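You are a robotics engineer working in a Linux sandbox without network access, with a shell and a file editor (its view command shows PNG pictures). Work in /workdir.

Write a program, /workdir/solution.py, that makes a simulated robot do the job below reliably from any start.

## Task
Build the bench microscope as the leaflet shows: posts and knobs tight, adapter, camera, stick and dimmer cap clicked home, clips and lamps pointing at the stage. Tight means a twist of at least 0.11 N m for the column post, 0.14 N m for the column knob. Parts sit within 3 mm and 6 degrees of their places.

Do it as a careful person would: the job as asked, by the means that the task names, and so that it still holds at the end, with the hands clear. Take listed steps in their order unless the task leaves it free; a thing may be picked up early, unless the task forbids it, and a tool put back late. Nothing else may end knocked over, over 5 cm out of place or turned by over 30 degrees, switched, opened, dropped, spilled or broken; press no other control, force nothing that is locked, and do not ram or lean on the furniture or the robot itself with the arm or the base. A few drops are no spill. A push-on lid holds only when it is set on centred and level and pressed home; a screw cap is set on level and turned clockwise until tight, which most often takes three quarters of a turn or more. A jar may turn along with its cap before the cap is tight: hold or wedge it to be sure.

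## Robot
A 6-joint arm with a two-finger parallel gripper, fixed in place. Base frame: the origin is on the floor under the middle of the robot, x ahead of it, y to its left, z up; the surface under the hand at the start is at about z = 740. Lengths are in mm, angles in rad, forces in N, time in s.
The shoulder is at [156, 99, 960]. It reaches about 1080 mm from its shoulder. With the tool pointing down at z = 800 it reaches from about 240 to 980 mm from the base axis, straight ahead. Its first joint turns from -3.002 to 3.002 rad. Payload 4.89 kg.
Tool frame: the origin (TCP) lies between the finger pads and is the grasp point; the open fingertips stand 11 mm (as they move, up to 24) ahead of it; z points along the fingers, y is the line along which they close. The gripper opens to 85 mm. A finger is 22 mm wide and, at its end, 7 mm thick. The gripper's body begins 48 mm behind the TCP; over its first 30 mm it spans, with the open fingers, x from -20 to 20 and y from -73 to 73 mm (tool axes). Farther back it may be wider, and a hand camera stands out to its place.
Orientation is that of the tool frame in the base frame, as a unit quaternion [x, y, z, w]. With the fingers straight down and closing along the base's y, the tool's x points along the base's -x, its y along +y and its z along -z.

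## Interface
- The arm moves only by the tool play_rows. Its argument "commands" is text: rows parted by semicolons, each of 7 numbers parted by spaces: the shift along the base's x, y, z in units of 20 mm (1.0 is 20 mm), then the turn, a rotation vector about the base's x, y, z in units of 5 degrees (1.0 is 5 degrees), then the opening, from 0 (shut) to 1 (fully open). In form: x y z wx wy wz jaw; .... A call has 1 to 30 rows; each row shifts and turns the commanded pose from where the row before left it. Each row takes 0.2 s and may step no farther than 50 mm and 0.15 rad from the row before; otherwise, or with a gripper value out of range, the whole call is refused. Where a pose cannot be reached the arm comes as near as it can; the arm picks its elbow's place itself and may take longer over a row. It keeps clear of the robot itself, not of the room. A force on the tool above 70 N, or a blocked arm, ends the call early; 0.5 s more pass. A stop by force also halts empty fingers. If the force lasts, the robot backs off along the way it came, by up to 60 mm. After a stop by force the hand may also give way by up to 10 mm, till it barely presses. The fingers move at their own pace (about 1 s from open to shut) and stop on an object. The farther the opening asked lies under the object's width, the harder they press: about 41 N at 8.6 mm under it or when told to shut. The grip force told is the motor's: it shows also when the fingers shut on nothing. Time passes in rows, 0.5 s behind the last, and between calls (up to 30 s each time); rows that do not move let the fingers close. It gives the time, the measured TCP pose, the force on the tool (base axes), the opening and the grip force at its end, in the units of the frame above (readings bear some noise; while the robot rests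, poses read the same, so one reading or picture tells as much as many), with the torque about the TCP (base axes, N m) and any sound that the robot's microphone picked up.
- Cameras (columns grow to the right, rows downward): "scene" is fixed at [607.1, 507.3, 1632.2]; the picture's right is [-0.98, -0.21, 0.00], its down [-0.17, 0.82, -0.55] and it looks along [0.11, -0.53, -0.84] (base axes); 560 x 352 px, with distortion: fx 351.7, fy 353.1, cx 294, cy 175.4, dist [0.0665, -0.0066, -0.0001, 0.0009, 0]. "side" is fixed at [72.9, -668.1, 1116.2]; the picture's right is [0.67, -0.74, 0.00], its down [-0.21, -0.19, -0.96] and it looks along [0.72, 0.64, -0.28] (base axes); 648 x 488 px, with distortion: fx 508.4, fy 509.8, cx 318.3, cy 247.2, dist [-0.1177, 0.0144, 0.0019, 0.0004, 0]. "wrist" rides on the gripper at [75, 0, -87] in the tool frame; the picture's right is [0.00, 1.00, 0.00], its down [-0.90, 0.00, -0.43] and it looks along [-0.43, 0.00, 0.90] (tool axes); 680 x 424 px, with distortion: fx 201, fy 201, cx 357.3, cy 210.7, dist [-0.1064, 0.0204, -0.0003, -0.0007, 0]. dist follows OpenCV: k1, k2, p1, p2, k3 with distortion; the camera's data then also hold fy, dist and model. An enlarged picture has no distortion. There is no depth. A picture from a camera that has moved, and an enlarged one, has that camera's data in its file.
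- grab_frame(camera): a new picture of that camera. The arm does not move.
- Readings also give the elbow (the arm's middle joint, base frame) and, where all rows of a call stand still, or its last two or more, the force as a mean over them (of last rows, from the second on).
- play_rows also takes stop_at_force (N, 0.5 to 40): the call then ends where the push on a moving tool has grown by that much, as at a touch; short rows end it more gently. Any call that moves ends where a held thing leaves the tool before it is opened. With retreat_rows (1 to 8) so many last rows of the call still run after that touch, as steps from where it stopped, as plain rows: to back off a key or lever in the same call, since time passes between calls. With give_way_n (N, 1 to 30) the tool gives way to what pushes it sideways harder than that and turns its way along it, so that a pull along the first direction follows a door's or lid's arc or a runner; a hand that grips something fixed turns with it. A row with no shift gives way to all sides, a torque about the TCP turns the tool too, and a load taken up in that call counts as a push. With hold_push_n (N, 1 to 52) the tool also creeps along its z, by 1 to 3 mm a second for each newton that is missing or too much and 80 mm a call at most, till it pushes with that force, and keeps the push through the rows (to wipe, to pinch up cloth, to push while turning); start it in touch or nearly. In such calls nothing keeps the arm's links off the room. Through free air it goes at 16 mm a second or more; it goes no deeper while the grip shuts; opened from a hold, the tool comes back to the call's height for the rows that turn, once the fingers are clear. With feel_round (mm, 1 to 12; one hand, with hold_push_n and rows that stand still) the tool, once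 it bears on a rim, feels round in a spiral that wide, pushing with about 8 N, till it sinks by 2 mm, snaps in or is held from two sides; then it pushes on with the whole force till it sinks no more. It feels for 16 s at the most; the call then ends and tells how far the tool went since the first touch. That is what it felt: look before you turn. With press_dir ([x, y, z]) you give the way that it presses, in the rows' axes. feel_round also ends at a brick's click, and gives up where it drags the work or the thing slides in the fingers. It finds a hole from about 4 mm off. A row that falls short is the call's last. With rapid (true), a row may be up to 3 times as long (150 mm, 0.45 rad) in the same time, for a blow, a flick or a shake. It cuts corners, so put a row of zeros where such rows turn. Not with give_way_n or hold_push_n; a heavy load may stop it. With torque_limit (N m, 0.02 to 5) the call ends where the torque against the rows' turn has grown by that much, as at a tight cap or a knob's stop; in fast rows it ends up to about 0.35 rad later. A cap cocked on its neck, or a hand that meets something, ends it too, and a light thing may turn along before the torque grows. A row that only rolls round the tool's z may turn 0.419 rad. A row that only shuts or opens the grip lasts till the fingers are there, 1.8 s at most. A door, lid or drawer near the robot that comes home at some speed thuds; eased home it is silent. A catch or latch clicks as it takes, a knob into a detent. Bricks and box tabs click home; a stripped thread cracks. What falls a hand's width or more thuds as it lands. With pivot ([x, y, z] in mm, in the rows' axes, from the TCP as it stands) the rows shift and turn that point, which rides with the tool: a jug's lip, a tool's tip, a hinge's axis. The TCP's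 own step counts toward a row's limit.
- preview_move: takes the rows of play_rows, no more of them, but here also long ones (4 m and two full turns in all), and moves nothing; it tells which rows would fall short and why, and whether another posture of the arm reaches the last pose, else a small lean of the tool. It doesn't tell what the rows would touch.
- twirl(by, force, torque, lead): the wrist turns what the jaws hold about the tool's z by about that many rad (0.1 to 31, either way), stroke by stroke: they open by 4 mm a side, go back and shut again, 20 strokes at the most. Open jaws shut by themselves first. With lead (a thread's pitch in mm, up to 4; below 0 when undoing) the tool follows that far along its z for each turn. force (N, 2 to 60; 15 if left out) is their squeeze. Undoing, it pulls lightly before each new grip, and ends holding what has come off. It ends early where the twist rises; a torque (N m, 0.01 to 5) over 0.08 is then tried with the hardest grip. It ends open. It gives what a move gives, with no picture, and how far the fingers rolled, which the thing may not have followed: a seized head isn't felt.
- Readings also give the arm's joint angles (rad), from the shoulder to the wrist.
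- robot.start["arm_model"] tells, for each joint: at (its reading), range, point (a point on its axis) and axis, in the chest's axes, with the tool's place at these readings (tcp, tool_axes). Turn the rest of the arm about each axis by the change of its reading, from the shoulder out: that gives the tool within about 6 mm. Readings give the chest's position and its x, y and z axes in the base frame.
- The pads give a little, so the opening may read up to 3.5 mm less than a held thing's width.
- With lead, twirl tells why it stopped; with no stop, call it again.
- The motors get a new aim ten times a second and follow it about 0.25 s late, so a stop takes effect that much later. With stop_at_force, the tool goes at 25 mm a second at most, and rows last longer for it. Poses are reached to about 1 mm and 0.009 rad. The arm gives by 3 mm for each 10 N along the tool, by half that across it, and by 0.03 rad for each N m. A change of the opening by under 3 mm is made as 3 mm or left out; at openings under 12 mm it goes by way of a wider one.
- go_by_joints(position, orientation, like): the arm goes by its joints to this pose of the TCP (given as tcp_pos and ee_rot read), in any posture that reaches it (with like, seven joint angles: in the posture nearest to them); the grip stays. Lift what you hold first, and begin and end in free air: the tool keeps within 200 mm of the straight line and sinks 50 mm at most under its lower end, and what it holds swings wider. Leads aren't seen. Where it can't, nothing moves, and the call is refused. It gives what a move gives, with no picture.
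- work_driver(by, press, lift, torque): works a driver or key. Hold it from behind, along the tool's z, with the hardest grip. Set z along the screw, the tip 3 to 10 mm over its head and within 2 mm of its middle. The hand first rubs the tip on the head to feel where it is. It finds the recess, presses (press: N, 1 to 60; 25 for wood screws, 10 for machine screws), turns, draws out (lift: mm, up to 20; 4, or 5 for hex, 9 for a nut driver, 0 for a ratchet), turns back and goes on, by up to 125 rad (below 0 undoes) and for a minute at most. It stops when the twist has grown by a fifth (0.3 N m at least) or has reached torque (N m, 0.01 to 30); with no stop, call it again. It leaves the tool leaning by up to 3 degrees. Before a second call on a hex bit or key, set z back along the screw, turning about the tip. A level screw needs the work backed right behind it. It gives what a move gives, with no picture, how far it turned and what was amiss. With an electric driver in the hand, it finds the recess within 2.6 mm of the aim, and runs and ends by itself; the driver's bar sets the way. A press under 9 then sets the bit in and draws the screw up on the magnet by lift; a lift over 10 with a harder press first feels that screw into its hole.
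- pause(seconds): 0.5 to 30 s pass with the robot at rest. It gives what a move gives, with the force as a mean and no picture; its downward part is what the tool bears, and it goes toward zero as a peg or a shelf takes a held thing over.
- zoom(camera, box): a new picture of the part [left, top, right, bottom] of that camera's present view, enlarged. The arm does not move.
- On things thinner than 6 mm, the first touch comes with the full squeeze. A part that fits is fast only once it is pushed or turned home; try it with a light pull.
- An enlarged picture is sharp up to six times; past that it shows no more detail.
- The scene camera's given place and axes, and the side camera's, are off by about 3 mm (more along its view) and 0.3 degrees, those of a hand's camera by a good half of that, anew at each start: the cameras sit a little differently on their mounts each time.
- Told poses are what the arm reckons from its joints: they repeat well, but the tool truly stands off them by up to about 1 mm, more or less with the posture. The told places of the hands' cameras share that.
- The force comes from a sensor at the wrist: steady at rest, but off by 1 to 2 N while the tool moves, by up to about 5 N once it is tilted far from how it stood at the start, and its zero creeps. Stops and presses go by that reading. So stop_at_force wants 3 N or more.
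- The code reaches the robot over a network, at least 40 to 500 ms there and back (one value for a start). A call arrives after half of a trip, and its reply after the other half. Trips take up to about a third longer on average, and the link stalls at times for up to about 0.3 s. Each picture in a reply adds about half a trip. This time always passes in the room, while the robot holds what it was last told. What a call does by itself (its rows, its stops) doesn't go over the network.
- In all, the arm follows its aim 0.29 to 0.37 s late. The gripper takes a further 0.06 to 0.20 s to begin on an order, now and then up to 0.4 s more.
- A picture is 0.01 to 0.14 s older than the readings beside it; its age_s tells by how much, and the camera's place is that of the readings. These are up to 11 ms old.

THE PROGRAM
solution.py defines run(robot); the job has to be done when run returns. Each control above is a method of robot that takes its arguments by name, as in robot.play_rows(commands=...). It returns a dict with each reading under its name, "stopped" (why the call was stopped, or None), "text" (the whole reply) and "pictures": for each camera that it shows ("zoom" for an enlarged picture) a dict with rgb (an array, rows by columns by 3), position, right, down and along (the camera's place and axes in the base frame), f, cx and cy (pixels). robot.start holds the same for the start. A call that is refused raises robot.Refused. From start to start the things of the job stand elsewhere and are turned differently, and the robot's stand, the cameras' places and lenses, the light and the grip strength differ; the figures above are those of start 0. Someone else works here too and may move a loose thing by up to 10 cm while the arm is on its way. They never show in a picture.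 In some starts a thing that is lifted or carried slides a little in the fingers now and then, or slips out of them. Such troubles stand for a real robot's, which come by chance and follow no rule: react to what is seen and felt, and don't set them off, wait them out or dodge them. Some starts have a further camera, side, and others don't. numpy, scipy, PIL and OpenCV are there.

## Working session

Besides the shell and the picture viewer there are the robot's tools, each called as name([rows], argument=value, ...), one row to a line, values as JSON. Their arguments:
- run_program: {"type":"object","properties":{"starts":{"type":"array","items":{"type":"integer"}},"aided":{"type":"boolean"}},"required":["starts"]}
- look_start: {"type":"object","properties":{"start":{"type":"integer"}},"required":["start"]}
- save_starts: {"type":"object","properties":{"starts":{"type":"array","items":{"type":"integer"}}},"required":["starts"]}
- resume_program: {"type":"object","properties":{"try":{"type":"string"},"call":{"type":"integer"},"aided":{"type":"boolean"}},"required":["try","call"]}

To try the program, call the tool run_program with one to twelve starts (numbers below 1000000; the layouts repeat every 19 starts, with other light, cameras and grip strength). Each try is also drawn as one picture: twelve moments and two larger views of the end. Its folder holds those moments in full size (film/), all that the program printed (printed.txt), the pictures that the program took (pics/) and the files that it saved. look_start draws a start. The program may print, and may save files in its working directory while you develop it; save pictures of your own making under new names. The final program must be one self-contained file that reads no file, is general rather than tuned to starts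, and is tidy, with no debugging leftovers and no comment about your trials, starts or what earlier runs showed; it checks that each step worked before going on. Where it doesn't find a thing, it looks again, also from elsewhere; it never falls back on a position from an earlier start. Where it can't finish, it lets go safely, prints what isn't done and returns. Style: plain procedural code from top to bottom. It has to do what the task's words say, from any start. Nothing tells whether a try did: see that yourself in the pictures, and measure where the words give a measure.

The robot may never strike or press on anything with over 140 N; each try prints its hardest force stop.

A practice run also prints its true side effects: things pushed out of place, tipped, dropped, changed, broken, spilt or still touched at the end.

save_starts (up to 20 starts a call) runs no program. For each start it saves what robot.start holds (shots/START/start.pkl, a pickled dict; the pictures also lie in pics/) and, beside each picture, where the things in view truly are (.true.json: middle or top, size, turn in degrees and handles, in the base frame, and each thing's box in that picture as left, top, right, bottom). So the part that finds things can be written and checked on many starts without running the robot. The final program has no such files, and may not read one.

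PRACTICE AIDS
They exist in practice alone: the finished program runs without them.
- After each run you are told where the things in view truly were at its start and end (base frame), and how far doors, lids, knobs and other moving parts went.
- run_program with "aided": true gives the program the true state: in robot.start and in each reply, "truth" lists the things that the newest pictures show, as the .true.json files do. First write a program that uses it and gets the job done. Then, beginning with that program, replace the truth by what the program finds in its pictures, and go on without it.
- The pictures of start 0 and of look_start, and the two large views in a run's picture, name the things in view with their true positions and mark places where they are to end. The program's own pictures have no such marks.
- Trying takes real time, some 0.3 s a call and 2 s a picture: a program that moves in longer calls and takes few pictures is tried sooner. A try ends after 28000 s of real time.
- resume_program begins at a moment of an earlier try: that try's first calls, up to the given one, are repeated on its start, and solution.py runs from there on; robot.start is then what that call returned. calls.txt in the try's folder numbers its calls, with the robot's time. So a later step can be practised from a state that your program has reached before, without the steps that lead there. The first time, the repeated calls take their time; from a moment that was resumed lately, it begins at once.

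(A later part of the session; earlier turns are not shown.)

```bash
cd /workdir/dev; cat 10_head.py 20_solids.py 30_parts.py
```

```text
"""Builds the bench microscope of the leaflet.

Every part is described as a set of convex solids. The same description serves to find the
part in the wrist camera's pictures and to plan grasps that touch nothing else.
Lengths are in mm, forces in N. Poses are 4x4 matrices in the robot's base frame.
"""
import functools
import math

import cv2
import numpy as np
from scipy.spatial import ConvexHull
from scipy.spatial.transform import Rotation

X, Y, Z = np.eye(3)
DOWN = np.diag([-1.0, 1.0, -1.0])


class Record:
    """A bundle of named values."""

    def __init__(self, **values):
        vars(self).update(values)


# ---------------------------------------------------------------- geometry

def vec(*values):
    return np.array(values, float)


def unit(v):
    return v / np.maximum(np.linalg.norm(v, axis=-1, keepdims=True), 1e-12)


def turn(axis, degrees):
    return Rotation.from_rotvec(np.multiply.outer(np.radians(degrees), axis)).as_matrix()


def pose(place=(0, 0, 0), rotation=np.eye(3)):
    place, rotation = np.asarray(place, float), np.asarray(rotation, float)
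    result = np.zeros(np.broadcast_shapes(place.shape[:-1], rotation.shape[:-2]) + (4, 4))
    result[..., :3, :3], result[..., :3, 3], result[..., 3, 3] = rotation, place, 1
    return result


def inverse(T):
    back = np.swapaxes(T[..., :3, :3], -1, -2)
    return pose(-(back @ T[..., :3, 3:])[..., 0], back)


def apply(T, points):
    if np.ndim(points) == 1:
        return T[..., :3, :3] @ points + T[..., :3, 3]
    return points @ np.swapaxes(T[..., :3, :3], -1, -2) + T[..., None, :3, 3]


def shifted(T, offset):
    return pose(T[..., :3, 3] + offset, T[..., :3, :3])


def angle_between(a, b):
    return np.degrees(np.arccos(np.clip(np.sum(unit(a) * unit(b), -1), -1, 1)))


def rotation_onto(a, b):
    """The smallest rotation that takes direction a to direction b."""
    axis = np.cross(a, b)
    if np.linalg.norm(axis) < 1e-9:
        axis = np.cross(a, X if abs(unit(a)[0]) < 0.9 else Y)
    return turn(unit(axis), angle_between(a, b))


def heading(v):
    return np.degrees(np.arctan2(v[..., 1], v[..., 0]))


def wrapped(degrees, period=360):
    return (degrees + period / 2) % period - period / 2


def directions(count):
    """Directions spread evenly over the sphere."""
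    k = np.arange(count) + 0.5
    z = 1 - 2 * k / count
    around = k * math.pi * (3 - math.sqrt(5))
    return np.stack([np.sqrt(1 - z * z) * np.cos(around), np.sqrt(1 - z * z) * np.sin(around), z], 1)


# ---------------------------------------------------------------- solids

def solid(stuff, corners):
    """A convex body of one colour."""
    hull = ConvexHull(corners)
    planes = hull.equations[np.unique(hull.equations.round(5), axis=0, return_index=True)[1]]
    return Record(stuff=stuff, hull=hull, planes=planes, corners=corners[hull.vertices], **bounds(corners))


def bounds(corners):
    middle = (corners.min(0) + corners.max(0)) / 2
    return dict(middle=middle, radius=np.linalg.norm(corners - middle, axis=1).max())


def lathe(stuff, profile, at=(0, 0, 0), lean=np.eye(3), sides=36):
    """A body of revolution; the profile lists (diameter, height)."""
    a = np.arange(sides) * 2 * math.pi / sides
    rings = [np.stack([d / 2 * np.cos(a), d / 2 * np.sin(a), np.full(sides, z)], 1) for d, z in profile]
    return solid(stuff, np.vstack(rings) @ lean.T + at)


def rod(stuff, diameter, low, high, at=(0, 0, 0)):
    return lathe(stuff, [(diameter, low), (diameter, high)], at)


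def disc(stuff, diameter, at, lean=np.eye(3)):
    """A hole or mark on a face, seen as a flat patch."""
    return lathe(stuff, [(diameter, -0.12), (diameter, 0.12)], at, lean)


def block(stuff, xs, ys, zs, rounding=0.0):
    """A box, its upright edges rounded."""
    arc = np.radians(np.linspace(0, 90, 5))
    plan = [(x + sx * rounding * (math.cos(t) - 1), y + sy * rounding * (math.sin(t) - 1))
            for x, sx in zip(sorted(xs), (-1, 1)) for y, sy in zip(sorted(ys), (-1, 1)) for t in arc]
    return solid(stuff, np.unique([(x, y, z) for x, y in plan for z in zs], axis=0).astype(float))


def depth_outside(solids, points):
    """For each point roughly its distance from the solids, negative inside."""
    depth = np.full(points.shape[:-1], np.inf)
    for s in solids:
        depth = np.minimum(depth, (points @ s.planes[:, :3].T + s.planes[:, 3]).max(-1))
    return depth


def hidden(solids, points, eye, margin=-0.05):
    """Which points the solids, grown by the margin, hide from the eye."""
    result = np.zeros(len(points), bool)
    rays = eye - points
    way = unit(rays)
    for s in solids:
        to_middle = s.middle - points
        near = np.sum(to_middle ** 2, 1) - np.sum(to_middle * way, 1) ** 2 < (s.radius + abs(margin)) ** 2
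        near &= ~result
        if near.any():
            gap = points[near] @ s.planes[:, :3].T + s.planes[:, 3] - margin
            speed = rays[near] @ s.planes[:, :3].T
            t = -gap / np.where(np.abs(speed) < 1e-9, 1e-9, speed)
            enter = np.where(speed <= -1e-9, t, 0).max(1)
            leave = np.where(speed > -1e-9, t, 1).min(1)
            result[near] = np.maximum(enter, 0) < np.minimum(leave, 1)
    return result


def edge_samples(body, spacing, random):
    """Rows of: a point on an edge, the edge's direction and the normals of its two faces."""
    hull = body.hull
    face, k = np.nonzero(hull.neighbors > np.arange(len(hull.neighbors))[:, None])
    left, right = hull.equations[face, :3], hull.equations[hull.neighbors[face, k], :3]
    a, b = hull.points[hull.simplices[face, (k + 1) % 3]], hull.points[hull.simplices[face, (k + 2) % 3]]
    counts = (np.linalg.norm(b - a, axis=1) / spacing + random.random(len(a))).astype(int)
    counts[np.sum(left * right, 1) > 0.99999] = 0
    t = np.concatenate([(np.arange(n) + 0.5) / max(n, 1) for n in counts])[:, None]
    rows = np.repeat(np.hstack([a, b - a, left, right]), counts, 0)
    return np.hstack([rows[:, :3] + t * rows[:, 3:6], unit(rows[:, 3:6]), rows[:, 6:]])


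def skin_samples(body, spacing, random):
    """Rows of: a point on the surface, its normal and the index of its colour."""
    triangles = body.hull.points[body.hull.simplices]
    areas = np.linalg.norm(np.cross(triangles[:, 1] - triangles[:, 0], triangles[:, 2] - triangles[:, 0]), axis=1) / 2
    faces = random.choice(len(areas), int(areas.sum() / spacing ** 2) + 2, p=areas / areas.sum())
    points = np.einsum('nk,nkc->nc', random.dirichlet(np.ones(3), len(faces)), triangles[faces])
    return np.column_stack([points, body.hull.equations[faces, :3], np.full(len(faces), STUFFS.index(body.stuff))])


def shape(solids):
    """Samples the edges and the skin of a set of solids."""
    corners = np.vstack([s.corners for s in solids])
    spacing = math.sqrt(bounds(corners)['radius']) / 6
    random = np.random.default_rng(0)
    edges, skin = [], []
    for body in solids:
        others = [s for s in solids if s is not body]
        alike = [s for s in others if s.stuff == body.stuff]
        rows = edge_samples(body, spacing, random)
        point, left, right = rows[:, :3], rows[:, 6:9], rows[:, 9:]
        seam = np.minimum(depth_outside(alike, point + 0.3 * left - 0.15 * right),
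                          depth_outside(alike, point + 0.3 * right - 0.15 * left)) < 0
        edges.append(rows[(depth_outside(others, point) > -0.05) & ~seam])
        rows = skin_samples(body, 2.2 * spacing, random)
        skin.append(rows[depth_outside(others, rows[:, :3]) > 0.01])
    edges, skin = np.vstack(edges), np.vstack(skin)
    return Record(solids=solids, edges=edges, skin=skin, crease=np.sum(edges[:, 6:9] * edges[:, 9:], 1) < 0.5,
                  points=np.vstack([edges[:, :3], skin[:, :3]]), corners=corners[ConvexHull(corners).vertices],
                  **bounds(corners))


def spread(index, count):
    return index[np.linspace(0, len(index) - 1, count).astype(int)] if len(index) else index


def outline(kind, eye, limit):
    """The edge samples that show from the eye, which is given in the part's frame."""
    rays = eye - kind.edges[:, :3]
    left, right = np.sum(rays * kind.edges[:, 6:9], 1) > 0, np.sum(rays * kind.edges[:, 9:], 1) > 0
    return unhidden(kind, kind.edges[(left != right) | (kind.crease & left)], eye, limit)


def frontality(kind, eye):
    """For each skin sample, the cosine of the angle at which the eye sees it."""
    return np.sum(unit(eye - kind.skin[:, :3]) * kind.skin[:, 3:6], 1)


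def facing(kind, eye, limit, least=0.4):
    """The skin samples that show from the eye."""
    return unhidden(kind, kind.skin[frontality(kind, eye) > least], eye, limit)


def unhidden(kind, samples, eye, limit):
    samples = spread(samples, min(len(samples), 2 * limit))
    samples = samples[~hidden(kind.solids, samples[:, :3], eye)]
    return spread(samples, min(len(samples), limit))


# ---------------------------------------------------------------- the parts

# Colours as multiples of the mat's colour: a pixel may be any of a stuff's tints, lit within its range.
COLOURS = {
    'mat': ([(1, 1, 1)], 0.5, 1.3),
    'table': ([(1.18, 1, 0.83)], 0.7, 1.7),
    'black': ([(1.03, 1, 1.06), (1.1, 1, 0.94)], 0.05, 0.78),
    'metal': ([(1.08, 1, 1.03), (1.14, 1, 0.9), (1, 1, 1)], 0.5, 2.6),
    'grey': ([(1.04, 1, 1.045)], 0.55, 1.55),
    'cream': ([(1.1, 1, 0.94)], 0.7, 2.1),
    'orange': ([(1.82, 1, 0.49)], 0.5, 1.5),
    'red': ([(3.9, 1, 0.88), (3, 1, 0.88)], 0.17, 0.8),
    'green': ([(0.52, 1, 0.64)], 0.55, 1.7),
    'gold': ([(1.27, 1, 0.4), (1.45, 1, 0.5)], 0.5, 1.9),
    'blue': ([(0.53, 1, 1.93)], 0.28, 1.2),
    'sky': ([(0.63, 1, 1.48)], 0.7, 1.55),
    'screen': ([(0.8, 1, 1.28), (1.03, 1, 1.04)], 0.2, 0.6),
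    'any': ([], 0, 0),
}
STUFFS = list(COLOURS)

TABLE_GUESS, BASE_OVER_MAT, BASE_OVER_TABLE = 740, 18, 26
STAGE, SHAFT = vec(-18, 0, 0), vec(-71.4, -62.1, 0)
STUDS = [vec(68, side * 30, 0) for side in (-1, 1)]
CLIP_HOLES = [vec(-18, side * 52, 0) for side in (-1, 1)]
LAMP_HOLES = [vec(30, side * 74, 0) for side in (-1, 1)]
ARM_RING, ARM_SLOT = vec(-86, 0, 0), vec(-24.6, 59.1, 20)


def barrel(diameter, low, high):
    """Where a round part can be pinched, from any side."""
    return Record(width=diameter, axes=turn(Z, np.arange(0, 360, 15)) @ Y,
                  touch=np.outer(np.arange(low + 0.5, high), Z))


def flats(axis, width, corner, *sides):
    """Where a part can be pinched along one axis: on a line or a rectangle halfway between its faces."""
    touch = np.array([corner], float)
    for side in map(np.array, sides):
        count = math.ceil(np.linalg.norm(side) / len(sides))
        touch = (touch[:, None] + np.outer((np.arange(count) + 0.5) / count, side)).reshape(-1, 3)
    return Record(width=width, axes=np.array([axis, -axis]), touch=touch)


def kind_of(solids, key, period=360, grips=(), weight=None, rests=(), count=1, perch=0, reversible=False, holder=None):
    """A kind of thing, upright along its z.

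    key is the index of its most telling solid and period the turn about z after which it looks
    the same (0 if it is round). weight is its centre of mass; rests are the directions, besides
    its -z, that may point down when it lies about. perch is the height of a stand that it may be on,
    and holder the peg or socket that may be left on the mat where it has stood.
    """
    kind = shape(solids)
    kind.key, kind.period, kind.grips = solids[key], period, grips
    kind.weight = kind.middle if weight is None else vec(*weight)
    kind.rests = unit(np.array([-Z, *rests], float))
    kind.count, kind.perches, kind.reversible = count, sorted({0, perch}), reversible
    kind.holder, kind.sights, kind.pinches = holder and shape([holder]), {}, {}
    return kind


def base_plate():
    solids = [block('cream', (-94, 94), (-89, 89), (-12, 0)), lathe('metal', [(6, 0), (6, 9), (4, 10)], SHAFT)]
    solids += [lathe('metal', [(6, 0), (6, 10.5), (3, 12)], at) for at in STUDS]
    solids += [disc('black', 6.5, at) for at in CLIP_HOLES] + [disc('black', 12.5, at) for at in LAMP_HOLES]
    for end, way in ((-64, 1), (28.2, -1)):
        solids.append(block('black', (end, end + 3.5 * way), (-34.1, 34.1), (0, 2)))
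        solids += [block('black', (end, end + 22 * way), (30.7 * side, 34.1 * side), (0, 2)) for side in (-1, 1)]
    return kind_of(solids, 0, perch=14)


def lens_arm():
    solids = [block('cream', (-62.5, -16), (-16, 16), (0, 20)), block('cream', (-17, 17), (-46, 46), (0, 20)),
              rod('cream', 58, 0, 20, ARM_RING), block('cream', (-32, -16), (15, 75.7), (0, 20)),
              block('black', (-31.6, -17.6), (43.1, 75.1), (20, 34)),
              block('any', (-29, -20.2), (45.7, 72.5), (33.9, 34.1)), disc('any', 44.6, ARM_RING + 20 * Z)]
    solids += [disc('any', 16.8, (0, side * 30, 20)) for side in (-1, 1)]
    return kind_of(solids, 0, 360, [flats(Y, 32, (-58, 0, 0), 24 * X, 20 * Z), flats(X, 34, (0, -46, 0), 28 * Y, 20 * Z)],
                   (-29, 9, 10))


def side_lamp():
    lean = turn(Y, 110)
    solids = [lathe('black', [(10, -11.5), (16, -7.5), (16, 17)], 62 * Z, lean), rod('metal', 8, 28, 62),
              lathe('metal', [(18, 11), (18, 27.4), (8, 29.5)]), lathe('metal', [(10, 0), (12, 2), (12, 11)]),
              disc('any', 13, 62 * Z + 17 * lean[:, 2], lean)]
    grips = [flats(Y, 16, 62 * Z - 7.5 * lean[:, 2], 24 * lean[:, 2]), barrel(18, 11, 27), barrel(8, 31, 52)]
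    return kind_of(solids, 0, 360, grips, (1, 0, 34), [Y, -Y], count=2, perch=3)


def stage_clip():
    solids = [lathe('black', [(13, 19.2), (13, 30), (11, 31)]), block('metal', (-4, 35.5), (-4, 4), (18.4, 19.2)),
              rod('metal', 10, 10, 18.4), lathe('metal', [(4, 0), (6, 1), (6, 10)])]
    rests = [(0.07, 1, 0), (0.07, -1, 0), (0.48, 0, -0.88), (0.37, 0, 0.93), Z, (-1, 0, -0.18),
             (0.06, 0.9, 0.4), (0.06, -0.9, 0.4), (0.2, 0.9, -0.35), (0.2, -0.9, -0.35)]
    grips = [barrel(13, 19.2, 30), barrel(10, 10, 18), barrel(6, 1, 10), flats(X, 42, (14.5, -2, 18.3), 4 * Y, 3 * Z),
             flats(Z, 31, (-2, -2, 15.5), 4 * X, 4 * Y), flats(Z, 0.8, (8, -4, 18.8), 27 * X, 8 * Y)]
    return kind_of(solids, 0, 360, grips, (3, 0, 19), rests, count=2, perch=4)


def small_monitor():
    solids = [block('cream', (-5.7, 6), (-40, 40), (21.3, 77.3), 1), block('screen', (-6, -5), (-39, 39), (22.3, 76.8)),
              block('any', (-4, 4), (-13, 13), (0, 21.3))]
    solids += [disc('metal', 4.5, (-6, y, 27.8), turn(Y, 90)) for y in (-17, -5.7, 5.7, 17)]
    return kind_of(solids, 1, 360, [flats(X, 12, (0, -40, 21.3), 80 * Y, 56 * Z)], (0, 0, 48), [X, -X],
                   holder=block('grey', (-7, 7), (-16, 16), (0, 14)))


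def cleaning_kit():
    """Caps, brush, bottles, blower and box, as they stand on the table beside the mat."""
    near, far = 402, 474
    return kind_of([rod('any', 28, 0, 23, (-131, near + 2, 0)), rod('any', 30, 0, 20, (-66, near, 0)),
                    lathe('any', [(22, 0), (25, 88), (16, 99)], (0, near, 0)),
                    lathe('any', [(38, 0), (38, 70), (16, 102)], (-140, far, 0)),
                    lathe('any', [(26, 0), (44, 32), (50, 52), (44, 72), (5, 121)], (-66, far - 2, 0)),
                    lathe('any', [(32, 0), (32, 68), (26, 83)], (10, far, 0)),
                    block('any', (56, 97), (far - 13, far + 13), (0, 58))], 0)


def rack(width, length, bore, holes):
    return kind_of([block('grey', (-width / 2, width / 2), (-length / 2, length / 2), (0, 14))]
                   + [disc('black', bore, (0, y, 14)) for y in holes], 0)


def catalogue():
    kinds = {
        'mat': kind_of([block('mat', (-155, 155), (-350, 350), (-0.5, 0), 12)], 0, 180),
        'cleaning kit': cleaning_kit(),
        'base': base_plate(),
        'lens arm': lens_arm(),
        'stage plate': kind_of([block('sky', (-42, 42), (-30, 30), (0, 7.4), 3)], 0, 180,
                               [flats(Y, 60, (-39, 0, 0), 78 * X, 7.4 * Z)], perch=8, reversible=True),
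        'camera': kind_of([block('red', (-25, 25), (-25, 25), (8.2, 35.2), 3.5), rod('any', 34, 0, 8.2),
                           block('any', (-4.85, 4.85), (-8.6, 8.6), (35.2, 41.7))], 0, 180,
                          [flats(Y, 50, (-21, 0, 8.2), 42 * X, 27 * Z), flats(X, 50, (0, -21, 8.2), 42 * Y, 27 * Z)],
                          rests=[X, Y, (0.3, 0, 0.95), (0, 0.37, 0.93), (0.75, 0, -0.66), (0, 0.75, -0.66),
                                 (0.35, 0, -0.94), (0, 0.35, -0.94)]),
        'monitor': small_monitor(),
        'ring light': kind_of([rod('black', 58, 20, 32), rod('black', 44, 0, 20), rod('gold', 58.2, 23.7, 28.7),
                               disc('black', 33, 32 * Z), disc('black', 33, 0 * Z)], 0, 0,
                              [barrel(58, 20, 32), barrel(44, 0, 20)], (0, 0, 20), [Z, X, (0.94, 0, -0.33), (0.22, 0, -0.98)]),
        'zoom lens': kind_of([lathe('black', [(42, 46.4), (42, 74.3), (39, 75.8)]), lathe('black', [(28, 0), (32, 2), (32, 46.4)]),
                              lathe('black', [(23, 75.8), (23, 83), (20.4, 84.3)]), disc('any', 16, 84.3 * Z)], 0, 0,
                             [barrel(42, 47, 74), barrel(32, 2, 46)], (0, 0, 45), [(0.99, 0, -0.12), Z]),
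        'spacer tube': kind_of([rod('black', 26, 0, 74), disc('any', 17, 74 * Z), disc('any', 17, 0 * Z)], 0, 0,
                               [barrel(26, 0, 74)], rests=[X], count=2, reversible=True, holder=rod('grey', 16, 0, 10)),
        'adapter': kind_of([rod('gold', 34.2, 0, 15), lathe('gold', [(23, 15), (23, 20.8), (20, 22.3)]),
                            disc('any', 16, 22.3 * Z), disc('gold', 23.6, 0 * Z)], 0, 0,
                           [barrel(34, 0, 15), barrel(23, 15, 21)], rests=[X, Z]),
        'dimmer cap': kind_of([lathe('orange', [(22, 0), (22, 15.3), (20, 16.3)]), disc('any', 6.6, 0 * Z)], 0, 0,
                              [barrel(22, 0, 15)], rests=[X, Z]),
        'column knob': kind_of([lathe('blue', [(28, 12), (28, 22.2), (25, 23.7)]), rod('blue', 20, 0, 12),
                                disc('any', 7, 0 * Z)], 0, 0, [barrel(28, 12, 22), barrel(20, 0, 12)], (0, 0, 14),
                               [X, Z, (0.95, 0, -0.31)], count=2),
        'stick': kind_of([block('green', (-4, 4), (-8.5, 8.5), (10, 36), 2.5), block('metal', (-2.25, 2.25), (-6, 6), (0, 10))],
                         0, 180, [flats(X, 8, (0, -6, 15), 12 * Y, 21 * Z), flats(Y, 17, (-2, 0, 15), 4 * X, 21 * Z)],
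                         rests=[X, Y], holder=block('grey', (-4.5, 4.5), (-8.5, 8.5), (0, 8))),
        'lamp rack': rack(30, 100, 12.5, (-30, 30)),
        'clip rack': rack(30, 80, 6.5, (-20, 25)),
        'side lamp': side_lamp(),
        'column post': kind_of([lathe('metal', [(16, 0), (16, 91.5), (13, 93)]), lathe('metal', [(6, 93), (6, 103.5), (3, 105)])],
                               0, 0, [barrel(16, 0, 91)], (0, 0, 47), [X], count=2, holder=rod('grey', 6, 0, 12)),
        'stage clip': stage_clip(),
        'peg': kind_of([rod('grey', 16, 0, 10)], 0, 0, count=2),
        'stand': kind_of([block('grey', (-32, 32), (-22, 22), (0, 8))], 0, 180),
    }
    for name, kind in kinds.items():
        kind.name = name
    return kinds


@functools.lru_cache(64)
def gripper(width):
    """The hand at an opening, in the tool's frame: pads, fingers, links, body and camera."""
    inner, tip = width / 2, fingertip(width)
    solids = []
    for side in (-1, 1):
        pad = [(x, side * y, z) for x, z in ((11, tip - 37.5), (11, tip - 3), (8, tip)) for y in (inner, inner + 7.3)]
        back = [(8, side * y, z) for y, z in ((inner + 7, tip - 38), (inner + 14, tip - 38), (inner + 14, tip - 11),
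                                              (inner + 10, tip - 6.5), (inner + 7, tip - 6.5))]
        link = [(x, side * y, z) for x, y, z in ((14, inner + 1, tip - 42), (12, inner + 15, tip - 37), (9, inner + 32, tip - 49),
                                                 (17, 55 + 0.22 * width, -70), (19.5, 45, -92), (19.5, 7, -75))]
        solids += [solid('black', np.array(part + [(-x, y, z) for x, y, z in part])) for part in (pad, back, link)]
    palm = [(sx * x, sy * y, z) for x, y, z in ((12, 18, -47), (19, 38, -72), (20, 42, -100)) for sx in (-1, 1) for sy in (-1, 1)]
    return solids + [solid('black', np.array(palm, float)), lathe('black', [(80, -96), (90, -200)], sides=8),
                     block('black', (-56, -30), (-16, 16), (-124, -83)), block('black', (37, 96), (-16, 16), (-127, -83))]


def fingertip(width):
    """How far the fingertips stand ahead of the tool's origin."""
    return math.sqrt(57.5 ** 2 - (width / 2 - 5.7) ** 2) - 33
```

```bash
cd /workdir/dev; cat 35_vision.py 36_search.py
```

```text
# ---------------------------------------------------------------- matching parts to pictures

SIDES = directions(140)
EDGE_SAMPLES, SKIN_SAMPLES = 40, 16
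LOOSE = vec(10, 10, 10, 20, 20, 20)


def camera_pose(picture):
    u, _, vt = np.linalg.svd(np.stack([picture['right'], picture['down'], picture['along']], 1))
    return pose(picture['position'], u @ vt)


def view_of(job, picture):
    told = camera_pose(picture)
    return Record(told=told, pose=told @ job.mount_error, f=picture['f'], centre=vec(picture['cx'], picture['cy']),
                  image=cv2.GaussianBlur(picture['rgb'], (0, 0), 0.8), size=vec(*picture['rgb'].shape[1::-1]),
                  hand=Record(kind=Record(solids=gripper(round(job.width))[:7]), pose=job.tool), edges=None)


def project(view, points):
    """Pixel coordinates, and pixels per mm, of points in the base frame."""
    seen = apply(inverse(view.pose), points)
    scale = view.f / np.maximum(seen[..., 2], 5)
    return seen[..., :2] * scale[..., None] + view.centre, scale


def in_picture(view, pixels, border=0):
    return np.all((pixels > border) & (pixels < view.size - 2 - border), -1)


def frames(view, points, radius):
    """Whether balls of a radius round the points reach into the picture."""
    pixels, scale = project(view, points)
    return in_picture(view, pixels, -radius * scale[..., None])


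def colour_table(mat):
    """How well each of 32 x 32 x 32 colours fits each stuff, given the colour of the mat."""
    cube = np.stack(np.meshgrid(*[np.arange(4, 256, 8, dtype=np.float32)] * 3, indexing='ij'), -1).reshape(-1, 3)
    table = np.zeros((len(STUFFS), len(cube)), np.float32)
    for row, (tints, dim, bright) in zip(table, COLOURS.values()):
        for tint in tints:
            for light in np.geomspace(dim, bright, 16):
                expected = np.minimum(mat * tint * light, 252)
                tolerance = 0.025 + 0.1 * math.log(max(tint) / min(tint)) + 3 / (expected.mean() + 25)
                ratio = np.log((cube + 25) / (expected + 25).astype(np.float32))
                level = ratio.mean(1)
                misfit = np.sum((ratio - level[:, None]) ** 2, 1) / tolerance ** 2 + (level / 0.12) ** 2
                np.maximum(row, np.exp(-0.5 * misfit), out=row)
    table[STUFFS.index('any')] = 0.5
    return np.minimum(1.3 * table, 1)


def find_edges(view):
    """Makes a view's half-size maps of colours and of the distances to sharp edges of each direction."""
    soft = np.log(view.image.astype(np.float32) + 25) * 1000
    dx, dy = cv2.Sobel(soft, cv2.CV_32F, 1, 0), cv2.Sobel(soft, cv2.CV_32F, 0, 1)
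    edges = cv2.Canny(dx.astype(np.int16), dy.astype(np.int16), 110, 240, L2gradient=True)
    slope = np.sqrt(np.max(dx * dx + dy * dy, 2))
    edges[slope < 4.0 * cv2.medianBlur((slope / 4).clip(0, 255).astype(np.uint8), 11) + 80] = 0
    _, chain, stats, _ = cv2.connectedComponentsWithStats(edges)
    rows, cols = np.nonzero((edges > 0) & (stats[chain, cv2.CC_STAT_AREA] > 6))
    dx, dy = dx[rows, cols], dy[rows, cols]
    along = np.arctan2(dx, -dy)[np.arange(len(rows)), np.argmax(dx * dx + dy * dy, 1)] * 8 / math.pi
    small = (view.image[::2, ::2] >> 3).astype(np.uint16)
    view.colours = small[..., 0] << 10 | small[..., 1] << 5 | small[..., 2]
    view.edges = np.empty((8, *view.colours.shape), np.uint8)
    for k in range(8):
        blank = np.ones(view.colours.shape, np.uint8)
        alike = np.abs(wrapped(along - k, 8)) < 1
        blank[rows[alike] // 2, cols[alike] // 2] = 0
        view.edges[k] = np.minimum(4 * cv2.distanceTransform(blank, cv2.DIST_L2, 3), 255)


def prepare(view, things, under=()):
    """Maps what things cover in a view, and the distance to edges that neither they nor what lies under them account for."""
    if view.edges is None:
        find_edges(view)
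    view.covered, known = np.zeros((2, *view.colours.shape), np.uint8)
    for thing in [view.hand, *things, *under]:
        for body in thing.kind.solids:
            pixels = project(view, apply(thing.pose, body.corners))[0].clip(-9000, 9000)
            hull = cv2.convexHull(np.round(pixels / 2).astype(np.int32))
            cv2.polylines(known, [hull], True, 1, 4)
            if thing not in under:
                cv2.fillConvexPoly(view.covered, hull, 1)
    view.covered[[0, -1]] = view.covered[:, [0, -1]] = 1
    view.nearest = cv2.distanceTransform((view.edges.min(0) > 0) | view.covered | known, cv2.DIST_L2, 3)


def cells(view, cols, rows):
    """Flat indices of pixels in the half-size maps; what lies outside lands on their covered rim."""
    height, width = view.colours.shape
    return (rows / 2).clip(0, height - 1).astype(np.int32) * width + (cols / 2).clip(0, width - 1).astype(np.int32)


def sight(kind, side, stride):
    """Edge points, points a step along those edges and skin points, as seen from one side; and the skin's stuffs."""
    if (side, stride) not in kind.sights:
        eye = kind.middle + 250 * SIDES[side]
        edges = spread(outline(kind, eye, EDGE_SAMPLES), EDGE_SAMPLES // stride)
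        skin = spread(facing(kind, eye, SKIN_SAMPLES), SKIN_SAMPLES // stride)
        points = np.vstack([edges[:, :3], edges[:, :3] + edges[:, 3:6], skin[:, :3]])
        kind.sights[side, stride] = np.vstack([points.T, np.ones(len(points))]).astype(np.float32), skin[:, 6].astype(int)
    return kind.sights[side, stride]


def rate(job, kind, poses, views, slack, stride=1):
    """How well the part fits the prepared views at each pose, from 0 to 1; slack is the misfit allowed."""
    total, weights, count = np.zeros(len(poses)), np.full(len(poses), 0.4), EDGE_SAMPLES // stride
    middles = apply(poses, kind.middle)
    for view in views:
        inside = np.flatnonzero(frames(view, middles, 0.5 * kind.radius))
        lens = np.array([[view.f, 0, view.centre[0]], [0, view.f, view.centre[1]], [0, 0, 1]]) @ inverse(view.pose)[:3]
        for index in np.array_split(inside, len(inside) // 2000 + 1) if len(inside) else []:
            towards = np.einsum('ki,kij->kj', view.pose[:3, 3] - middles[index], poses[index, :3, :3])
            sides, which = np.unique(np.argmax(towards @ SIDES.T, 1), return_inverse=True)
            points, stuffs = (np.array(column)[which] for column in zip(*[sight(kind, side, stride) for side in sides]))
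            cols, rows, depth = np.swapaxes((lens @ poses[index]).astype(np.float32) @ points, 0, 1)
            cols, rows = cols / np.maximum(depth, 5), rows / np.maximum(depth, 5)
            way = np.arctan2(rows[:, count:2 * count] - rows[:, :count], cols[:, count:2 * count] - cols[:, :count])
            edge, skin = cells(view, cols[:, :count], rows[:, :count]), cells(view, cols[:, 2 * count:], rows[:, 2 * count:])
            distance = view.edges.take(((way * (8 / math.pi) + 8.5).astype(np.int32) & 7) * view.colours.size + edge)
            misfit = distance / (2 * float(slack * view.f) / np.maximum(depth[:, :1], 5) + 2)
            free_edge, free_skin = view.covered.take(edge) == 0, view.covered.take(skin) == 0
            edge_fit = np.where(free_edge, np.exp(-0.5 * misfit ** 2), 0.3).mean(1)
            skin_fit = np.where(free_skin, job.colours[stuffs, view.colours.take(skin)], 0.6).mean(1)
            total[index] += free_edge.mean(1) * edge_fit * (0.25 + 0.75 * skin_fit)
            weights[index] += free_edge.mean(1)
    return total / weights


def climb(job, kind, poses, views, steps, freedom=np.ones(6), axes=np.eye(3)):
    """Improves each pose by random trials of shrinking size; returns the poses, best first, and their ratings."""
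    for step in steps:
        moves = job.random.normal(size=(len(poses), 36, 6)) * freedom * step * job.random.uniform(0.3, 1, (36, 1))
        moves[:, 0] = 0
        turns = Rotation.from_rotvec(moves[..., 3:].reshape(-1, 3) @ axes.T * (1.5 / kind.radius)).as_matrix()
        trials = nudged(poses[:, None], moves[..., :3] @ axes.T, turns.reshape(len(poses), 36, 3, 3), kind.middle)
        ratings = rate(job, kind, trials.reshape(-1, 4, 4), views, step).reshape(len(poses), 36)
        poses, ratings = trials[np.arange(len(poses)), ratings.argmax(1)], ratings.max(1)
    order = np.argsort(-ratings)
    return poses[order], ratings[order]


def nudged(poses, shift, rotation, about):
    """The poses shifted, and turned about a point of the part."""
    turned = rotation @ poses[..., :3, :3]
    return pose(apply(poses, about) + shift - turned @ about, turned)


def nearest_edges(view, pixels, normals, reach):
    """Offsets, along the normals, to the best edges within reach (pixels), and how clear those are."""
    step = max(0.5, reach / 10)
    offsets = np.arange(-math.ceil(reach / step) - 2, math.ceil(reach / step) + 3) * step
    lines = pixels[:, None] + offsets[:, None] * normals[:, None]
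    profile = sum(cv2.remap(view.image, (lines + side * normals[:, None, ::-1] * (1, -1)).astype(np.float32), None,
                            cv2.INTER_LINEAR).astype(np.float32) for side in (-1.5, 0, 1.5)) / 3
    slope = np.linalg.norm(profile[:, 2:] - profile[:, :-2], axis=2) / (profile.mean((1, 2))[:, None] + 30)
    before, here, after = slope[:, :-2], slope[:, 1:-1], slope[:, 2:]
    clear = np.where((here >= before) & (here > after), here ** 2 / (here ** 2 + (0.1 * step) ** 2), 0)
    best = np.arange(len(pixels)), np.argmax(clear * np.exp(-(offsets[2:-2] / reach) ** 2), 1)
    between = 0.5 * (before - after)[best] / np.minimum((before - 2 * here + after)[best], -1e-9)
    return offsets[2:-2][best[1]] + step * between.clip(-1, 1), clear[best]


def in_sight(view, points, others):
    """Which points show in the view, with neither the hand nor other things before them."""
    shows = in_picture(view, project(view, points)[0], 4)
    for other in [view.hand, *others]:
        back = inverse(other.pose)
        shows[shows] = ~hidden(other.kind.solids, apply(back, points[shows]), apply(back, view.pose[:3, 3]),
                               0.8 if other is view.hand else -0.4)
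    return shows


def refine(job, kind, start, views, others, reaches=(3, 2, 1.2, 0.8, 0.6), doubt=LOOSE, axes=np.eye(3), calibrate=False):
    """Fits the part's edges to those in the views, by least squares.

    doubt tells how far (mm, degrees) the pose may differ from the start along the axes. Each view may
    shift a little, as the arm's readings do. With calibrate the camera's seat on the hand is fitted too.
    """
    views = [view for view in views if frames(view, apply(start, kind.middle), 0.7 * kind.radius)]
    place, state = start, np.zeros(12 + 3 * len(views))
    prior = np.diag(np.r_[doubt[:3], np.radians(doubt[3:]), vec(4, 4, 6, 0.01, 0.01, 0.01) * (1 if calibrate else 1e-4),
                          np.full(3 * len(views), 0.35)] ** -2)
    prior[:3, :3], prior[3:6, 3:6] = axes @ prior[:3, :3] @ axes.T, axes @ prior[3:6, 3:6] @ axes.T
    others = [other for other in others if may_hide(other, kind, start, views)]
    for number, reach in enumerate(reaches):
        if number % 2 == 0:
            samples = [outline(kind, apply(inverse(place), view.pose[:3, 3]), 130) for view in views]
            shown = [in_sight(view, apply(place, rows[:, :3]), others) for view, rows in zip(views, samples)]
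        rows = []
        for k, view in enumerate(views):
            if shown[k].sum() > 5:
                slopes, misses, clear, sigma = edge_equations(view, kind, place, samples[k][shown[k]], reach,
                                                              state[6:12], state[12 + 3 * k:15 + 3 * k])
                block_row = np.zeros((len(misses), len(state)))
                block_row[:, :12], block_row[:, 12 + 3 * k:15 + 3 * k] = slopes, -slopes[:, :3]
                rows.append((block_row, misses, clear, sigma))
        if not rows:
            return Record(kind=kind, pose=start, edges=0.0, colour=0.0, quality=0.0, shown=0.0)
        slopes, misses, clear, sigma = (np.concatenate(column) for column in zip(*rows))
        change = np.zeros(len(state))
        for _ in range(4):
            weight = 0.15 * clear / sigma ** 2 / (1 + ((misses - slopes @ change) / (0.3 * reach + sigma)) ** 2) ** 2
            change = np.linalg.solve(slopes.T @ (slopes * weight[:, None]) + prior, slopes.T @ (weight * misses) - prior @ state)
        state += change
        place = nudged(place, change[:3], Rotation.from_rotvec(change[3:6]).as_matrix(), kind.middle)
    edges = np.mean(clear * np.exp(-0.5 * ((misses - slopes @ change) / (1.3 * sigma)) ** 2))
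    colour = colour_fit(job, kind, place, views, others)
    return Record(kind=kind, pose=place, edges=edges, colour=colour, quality=edges * (0.25 + 0.75 * colour),
                  shown=sum(s.mean() for s in shown if len(s)),
                  mount_change=pose(state[6:9], Rotation.from_rotvec(state[9:12]).as_matrix()))


def edge_equations(view, kind, place, samples, reach, mount_change, shift):
    """For edge samples: how their images move with part and camera, and how far off the edges are (mm)."""
    camera = shifted(view.pose @ pose(mount_change[:3], Rotation.from_rotvec(mount_change[3:]).as_matrix()), shift)
    points = apply(place, samples[:, :3])
    seen = apply(inverse(camera), points)
    way = samples[:, 3:6] @ place[:3, :3].T @ camera[:3, :3]
    flat, scale = seen[:, :2] / seen[:, 2:], view.f / seen[:, 2]
    normals = unit(way[:, :2] - flat * way[:, 2:])[:, ::-1] * (1, -1)
    offsets, clear = nearest_edges(view, flat * view.f + view.centre, normals, max(2, reach * scale.mean()))
    across = np.column_stack([normals, -np.sum(normals * flat, 1)])
    outward = across @ camera[:3, :3].T
    slopes = np.hstack([outward, np.cross(points - apply(place, kind.middle), outward), -across, -np.cross(seen, across)])
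    return slopes, offsets / scale, clear, 0.15 + 0.4 / scale


def may_hide(other, kind, place, views):
    """Whether another thing lies near enough to a line of sight on the part to hide some of it."""
    target, between = apply(place, kind.middle), apply(other.pose, other.kind.middle)
    ways = unit(np.reshape([view.pose[:3, 3] for view in views], (-1, 3)) - target)
    nearest = target + np.maximum(ways @ (between - target), 0)[:, None] * ways
    return np.any(np.linalg.norm(nearest - between, axis=1) < kind.radius + other.kind.radius)


def colour_fit(job, kind, place, views, others):
    fits = [np.zeros(1)]
    for view in views:
        skin = facing(kind, apply(inverse(place), view.pose[:3, 3]), 40, 0.25)
        skin = skin[in_sight(view, apply(place, skin[:, :3]), others) & (skin[:, 6] != STUFFS.index('any'))]
        cols, rows = np.round(project(view, apply(place, skin[:, :3]))[0]).astype(int).T
        fits.append(job.colours[skin[:, 6].astype(int), (view.image[rows, cols] >> 3) @ np.array([1024, 32, 1])])
    return np.concatenate(fits).mean()


# ---------------------------------------------------------------- searching for parts

def ground(job, points):
    """The height of table, mat or base plate under each point."""
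    height = np.full(points.shape[:-1], float(job.table))
    for slab in job.slabs:
        local = (points[..., :2] - slab.pose[:2, 3]) @ slab.pose[:2, :2]
        height[np.all(np.abs(local) < slab.kind.corners[:, :2].max(0), -1)] = slab.pose[2, 3]
    return height


def middle_of(thing):
    return apply(thing.pose, thing.kind.middle)


def grid(middle, half_x, half_y, spacing):
    xs, ys = np.meshgrid(np.arange(-half_x, half_x + 0.1, spacing), np.arange(-half_y, half_y + 0.1, spacing), indexing='ij')
    return np.stack([xs.ravel(), ys.ravel(), np.zeros(xs.size)], 1) + middle


def resting(kind, down, step=15):
    """The rotations of a part that lies with the given direction down."""
    period = kind.period if abs(down[2]) > 0.999 else 360
    return turn(Z, np.arange(0, max(period, 1), step)) @ rotation_onto(down, -Z)


def promise(job, key, points, views):
    """How well the prepared views agree that a solid is at each point: its colour there, and an edge nearby."""
    total, count = np.zeros(len(points)), np.full(len(points), 0.5)
    left, reach = np.arange(len(points)), np.median(np.ptp(key.corners, axis=0)) / 2 + 2
    for view in views:
        pixels, scale = project(view, points[left])
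        index = cells(view, *pixels.T)
        free = view.covered.ravel()[index] == 0
        edged = view.nearest.ravel()[index] < reach * scale / 2
        total[left] += free * edged * job.colours[STUFFS.index(key.stuff), view.colours.ravel()[index]]
        count[left] += free
        left = left[count[left] - 2 * total[left] < 2.5]
    return total / count


def distinct(kind, poses, apart, limit):
    """The first poses that differ from one another by some mm."""
    marks = kind.middle + kind.radius * np.array([Z, -Z, X] if kind.period == 360 else [Z, -Z])
    marks, kept = apply(poses, marks), []
    left = np.arange(len(poses))
    while len(left) and len(kept) < limit:
        kept.append(left[0])
        left = left[np.linalg.norm(marks[left] - marks[left[0]], axis=2).max(1) > apart]
    return poses[kept]


def first_guesses(job, kind, patch, views, effort):
    """Poses at which a part would rest within a patch (middle, half sizes) and roughly match the views."""
    spacing = np.clip(kind.radius / 12, 2.5, 6)
    keys, guesses = grid(*patch, spacing), []
    levels = ground(job, keys)
    for down, perch in [(-Z, perch) for perch in kind.perches] + [(down, 0) for down in kind.rests[1:]]:
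        rotations = resting(kind, down)
        keys[:, 2] = levels + perch + np.max((kind.corners - kind.key.middle) @ down)
        fit = promise(job, kind.key, keys, views)
        seeds = np.argsort(-fit)[:min(np.sum(fit > 0.5 - 0.05 * effort), 20000 * effort // len(rotations))]
        poses = pose(keys[seeds, None] - rotations @ kind.key.middle, rotations).reshape(-1, 4, 4)
        for stride, kept in ((4, 2000 * effort), (1, 600 * effort)):
            poses = poses[np.argsort(-rate(job, kind, poses, views, 1.2 * spacing, stride))[:kept]]
        poses = distinct(kind, poses, 0.4 * kind.radius, 4 + 4 * effort)
        if len(poses):
            guesses.extend(climb(job, kind, poses, views, (spacing, 2), vec(1, 1, 0.3, 0.1, 0.1, 1))[0])
    return guesses


def look_alikes(kind, place):
    """The poses that are easily mistaken for this one."""
    turns = [turn(X, 180)] + [turn(Z, 90), turn(Y, 180)] * (kind.period > 0) + [turn(Z, 180)] * (kind.period == 360)
    return np.array([place @ pose(about - rotation @ about, rotation)
                     for rotation in turns for about in (kind.key.middle, kind.middle)])


def strewn_fits(job, kind, poses, views, others, reach=5, swing=14):
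    """The best fits from starts that are strewn, by some mm and degrees, round the given poses."""
    moves = job.random.normal(size=(6000, 6))
    turns = Rotation.from_rotvec(moves[:, 3:] * swing, degrees=True).as_matrix()
    poses = nudged(job.random.choice(poses, len(moves)), moves[:, :3] * reach * (1, 1, 0.5), turns, kind.middle)
    poses = distinct(kind, poses[np.argsort(-rate(job, kind, poses, views, 3))[:300]], 0.15 * kind.radius, 16)
    poses = climb(job, kind, poses, views, (3, 2.5, 2, 1.5, 1))[0]
    return [refine(job, kind, place, views, others) for place in distinct(kind, poses, 3, 4)]


def search(job, kind, patch, views, others, hints=(), effort=1):
    """The best fit of a kind of part within a patch of the bench, or None."""
    under = job.slabs[:1] + [other for other in others if not other.kind.grips and kind.key.stuff not in ('cream', 'metal', 'grey')]
    for view in views:
        prepare(view, [other for other in others if other not in under], under)
    fits = [refine(job, kind, hint, views, others) for hint in hints]
    guesses = [] if any(belief(job, fit, others) > 0.55 for fit in fits) else first_guesses(job, kind, patch, views, effort)
    if guesses:
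        poses, ratings = climb(job, kind, np.array(guesses), views, (2.5, 2))
        poses, ratings = climb(job, kind, poses[:12 + 4 * effort], views, (2, 1.5, 1))
        fits += [refine(job, kind, place, views, others) for place in distinct(kind, poses[ratings > 0.7 * ratings[0]], 4, 6)]
    if job.step and kind is job.step.kind and np.all(np.abs(goal_of(job, job.step)[:2, 3] - patch[0][:2]) < patch[1:]):
        poses = goal_poses(job, job.step).poses
        fits.append(refine(job, kind, poses[np.argmax(rate(job, kind, poses, views, 2))], views, others))
        if max(belief(job, fit, others) for fit in fits) < 0.55:
            heights = np.outer(np.linspace(0, job.step.mouth + 2, 7), Z)
            fits += strewn_fits(job, kind, shifted(poses[:, None], heights).reshape(-1, 4, 4), views, others)
    best = max(fits, key=lambda fit: belief(job, fit, others), default=None)
    if best is None or belief(job, best, others) == 0:
        return None
    poses, ratings = climb(job, kind, look_alikes(kind, best.pose), views, (1.5, 1))
    close = ratings > 0.75 * rate(job, kind, best.pose[None], views, 1)
    fits = [best] + [refine(job, kind, place, views, others) for place in poses[close][:4]]
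    best = max(fits, key=lambda fit: belief(job, fit, others))
    best.belief = belief(job, best, others)
    return best


def belief(job, fit, others):
    """A fit's quality, lessened if little of it was seen, if it does not rest on anything or if it has misled before."""
    misled = sum(old.kind is fit.kind and np.linalg.norm(middle_of(old) - middle_of(fit)) < 10 for old in job.mirages)
    for step in job.steps:
        if step.kind is fit.kind and (step is job.step or step.done and step.part not in others):
            aside, up, tilt, _ = misfit(job, step, fit.pose)
            if aside < 12 and -4 < up < step.mouth + 6 and tilt < 40:
                return fit.quality * min(fit.shown / 0.5, 1) * (1 if engaged(job, step, fit.pose) else 0.8 * 0.85 ** misled)
    corners = apply(fit.pose, fit.kind.corners)
    height = np.min(corners[:, 2] - ground(job, corners))
    if fit.shown < 0.7 or height < -9 or any(overlap(fit, other) for other in others):
        return 0
    footing = max(math.exp(-0.5 * ((height - perch) / 2.5) ** 2) for perch in fit.kind.perches)
    return fit.quality * (0.65 + 0.35 * footing) * fit.shown / (fit.shown + 0.25) * 0.7 ** misled


def overlap(a, b):
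    if np.linalg.norm(middle_of(a) - middle_of(b)) > a.kind.radius + b.kind.radius:
        return False
    depth = depth_outside(b.kind.solids, apply(inverse(b.pose) @ a.pose, a.kind.skin[::5, :3]))
    return np.mean(depth < 0.5) > 0.3
```

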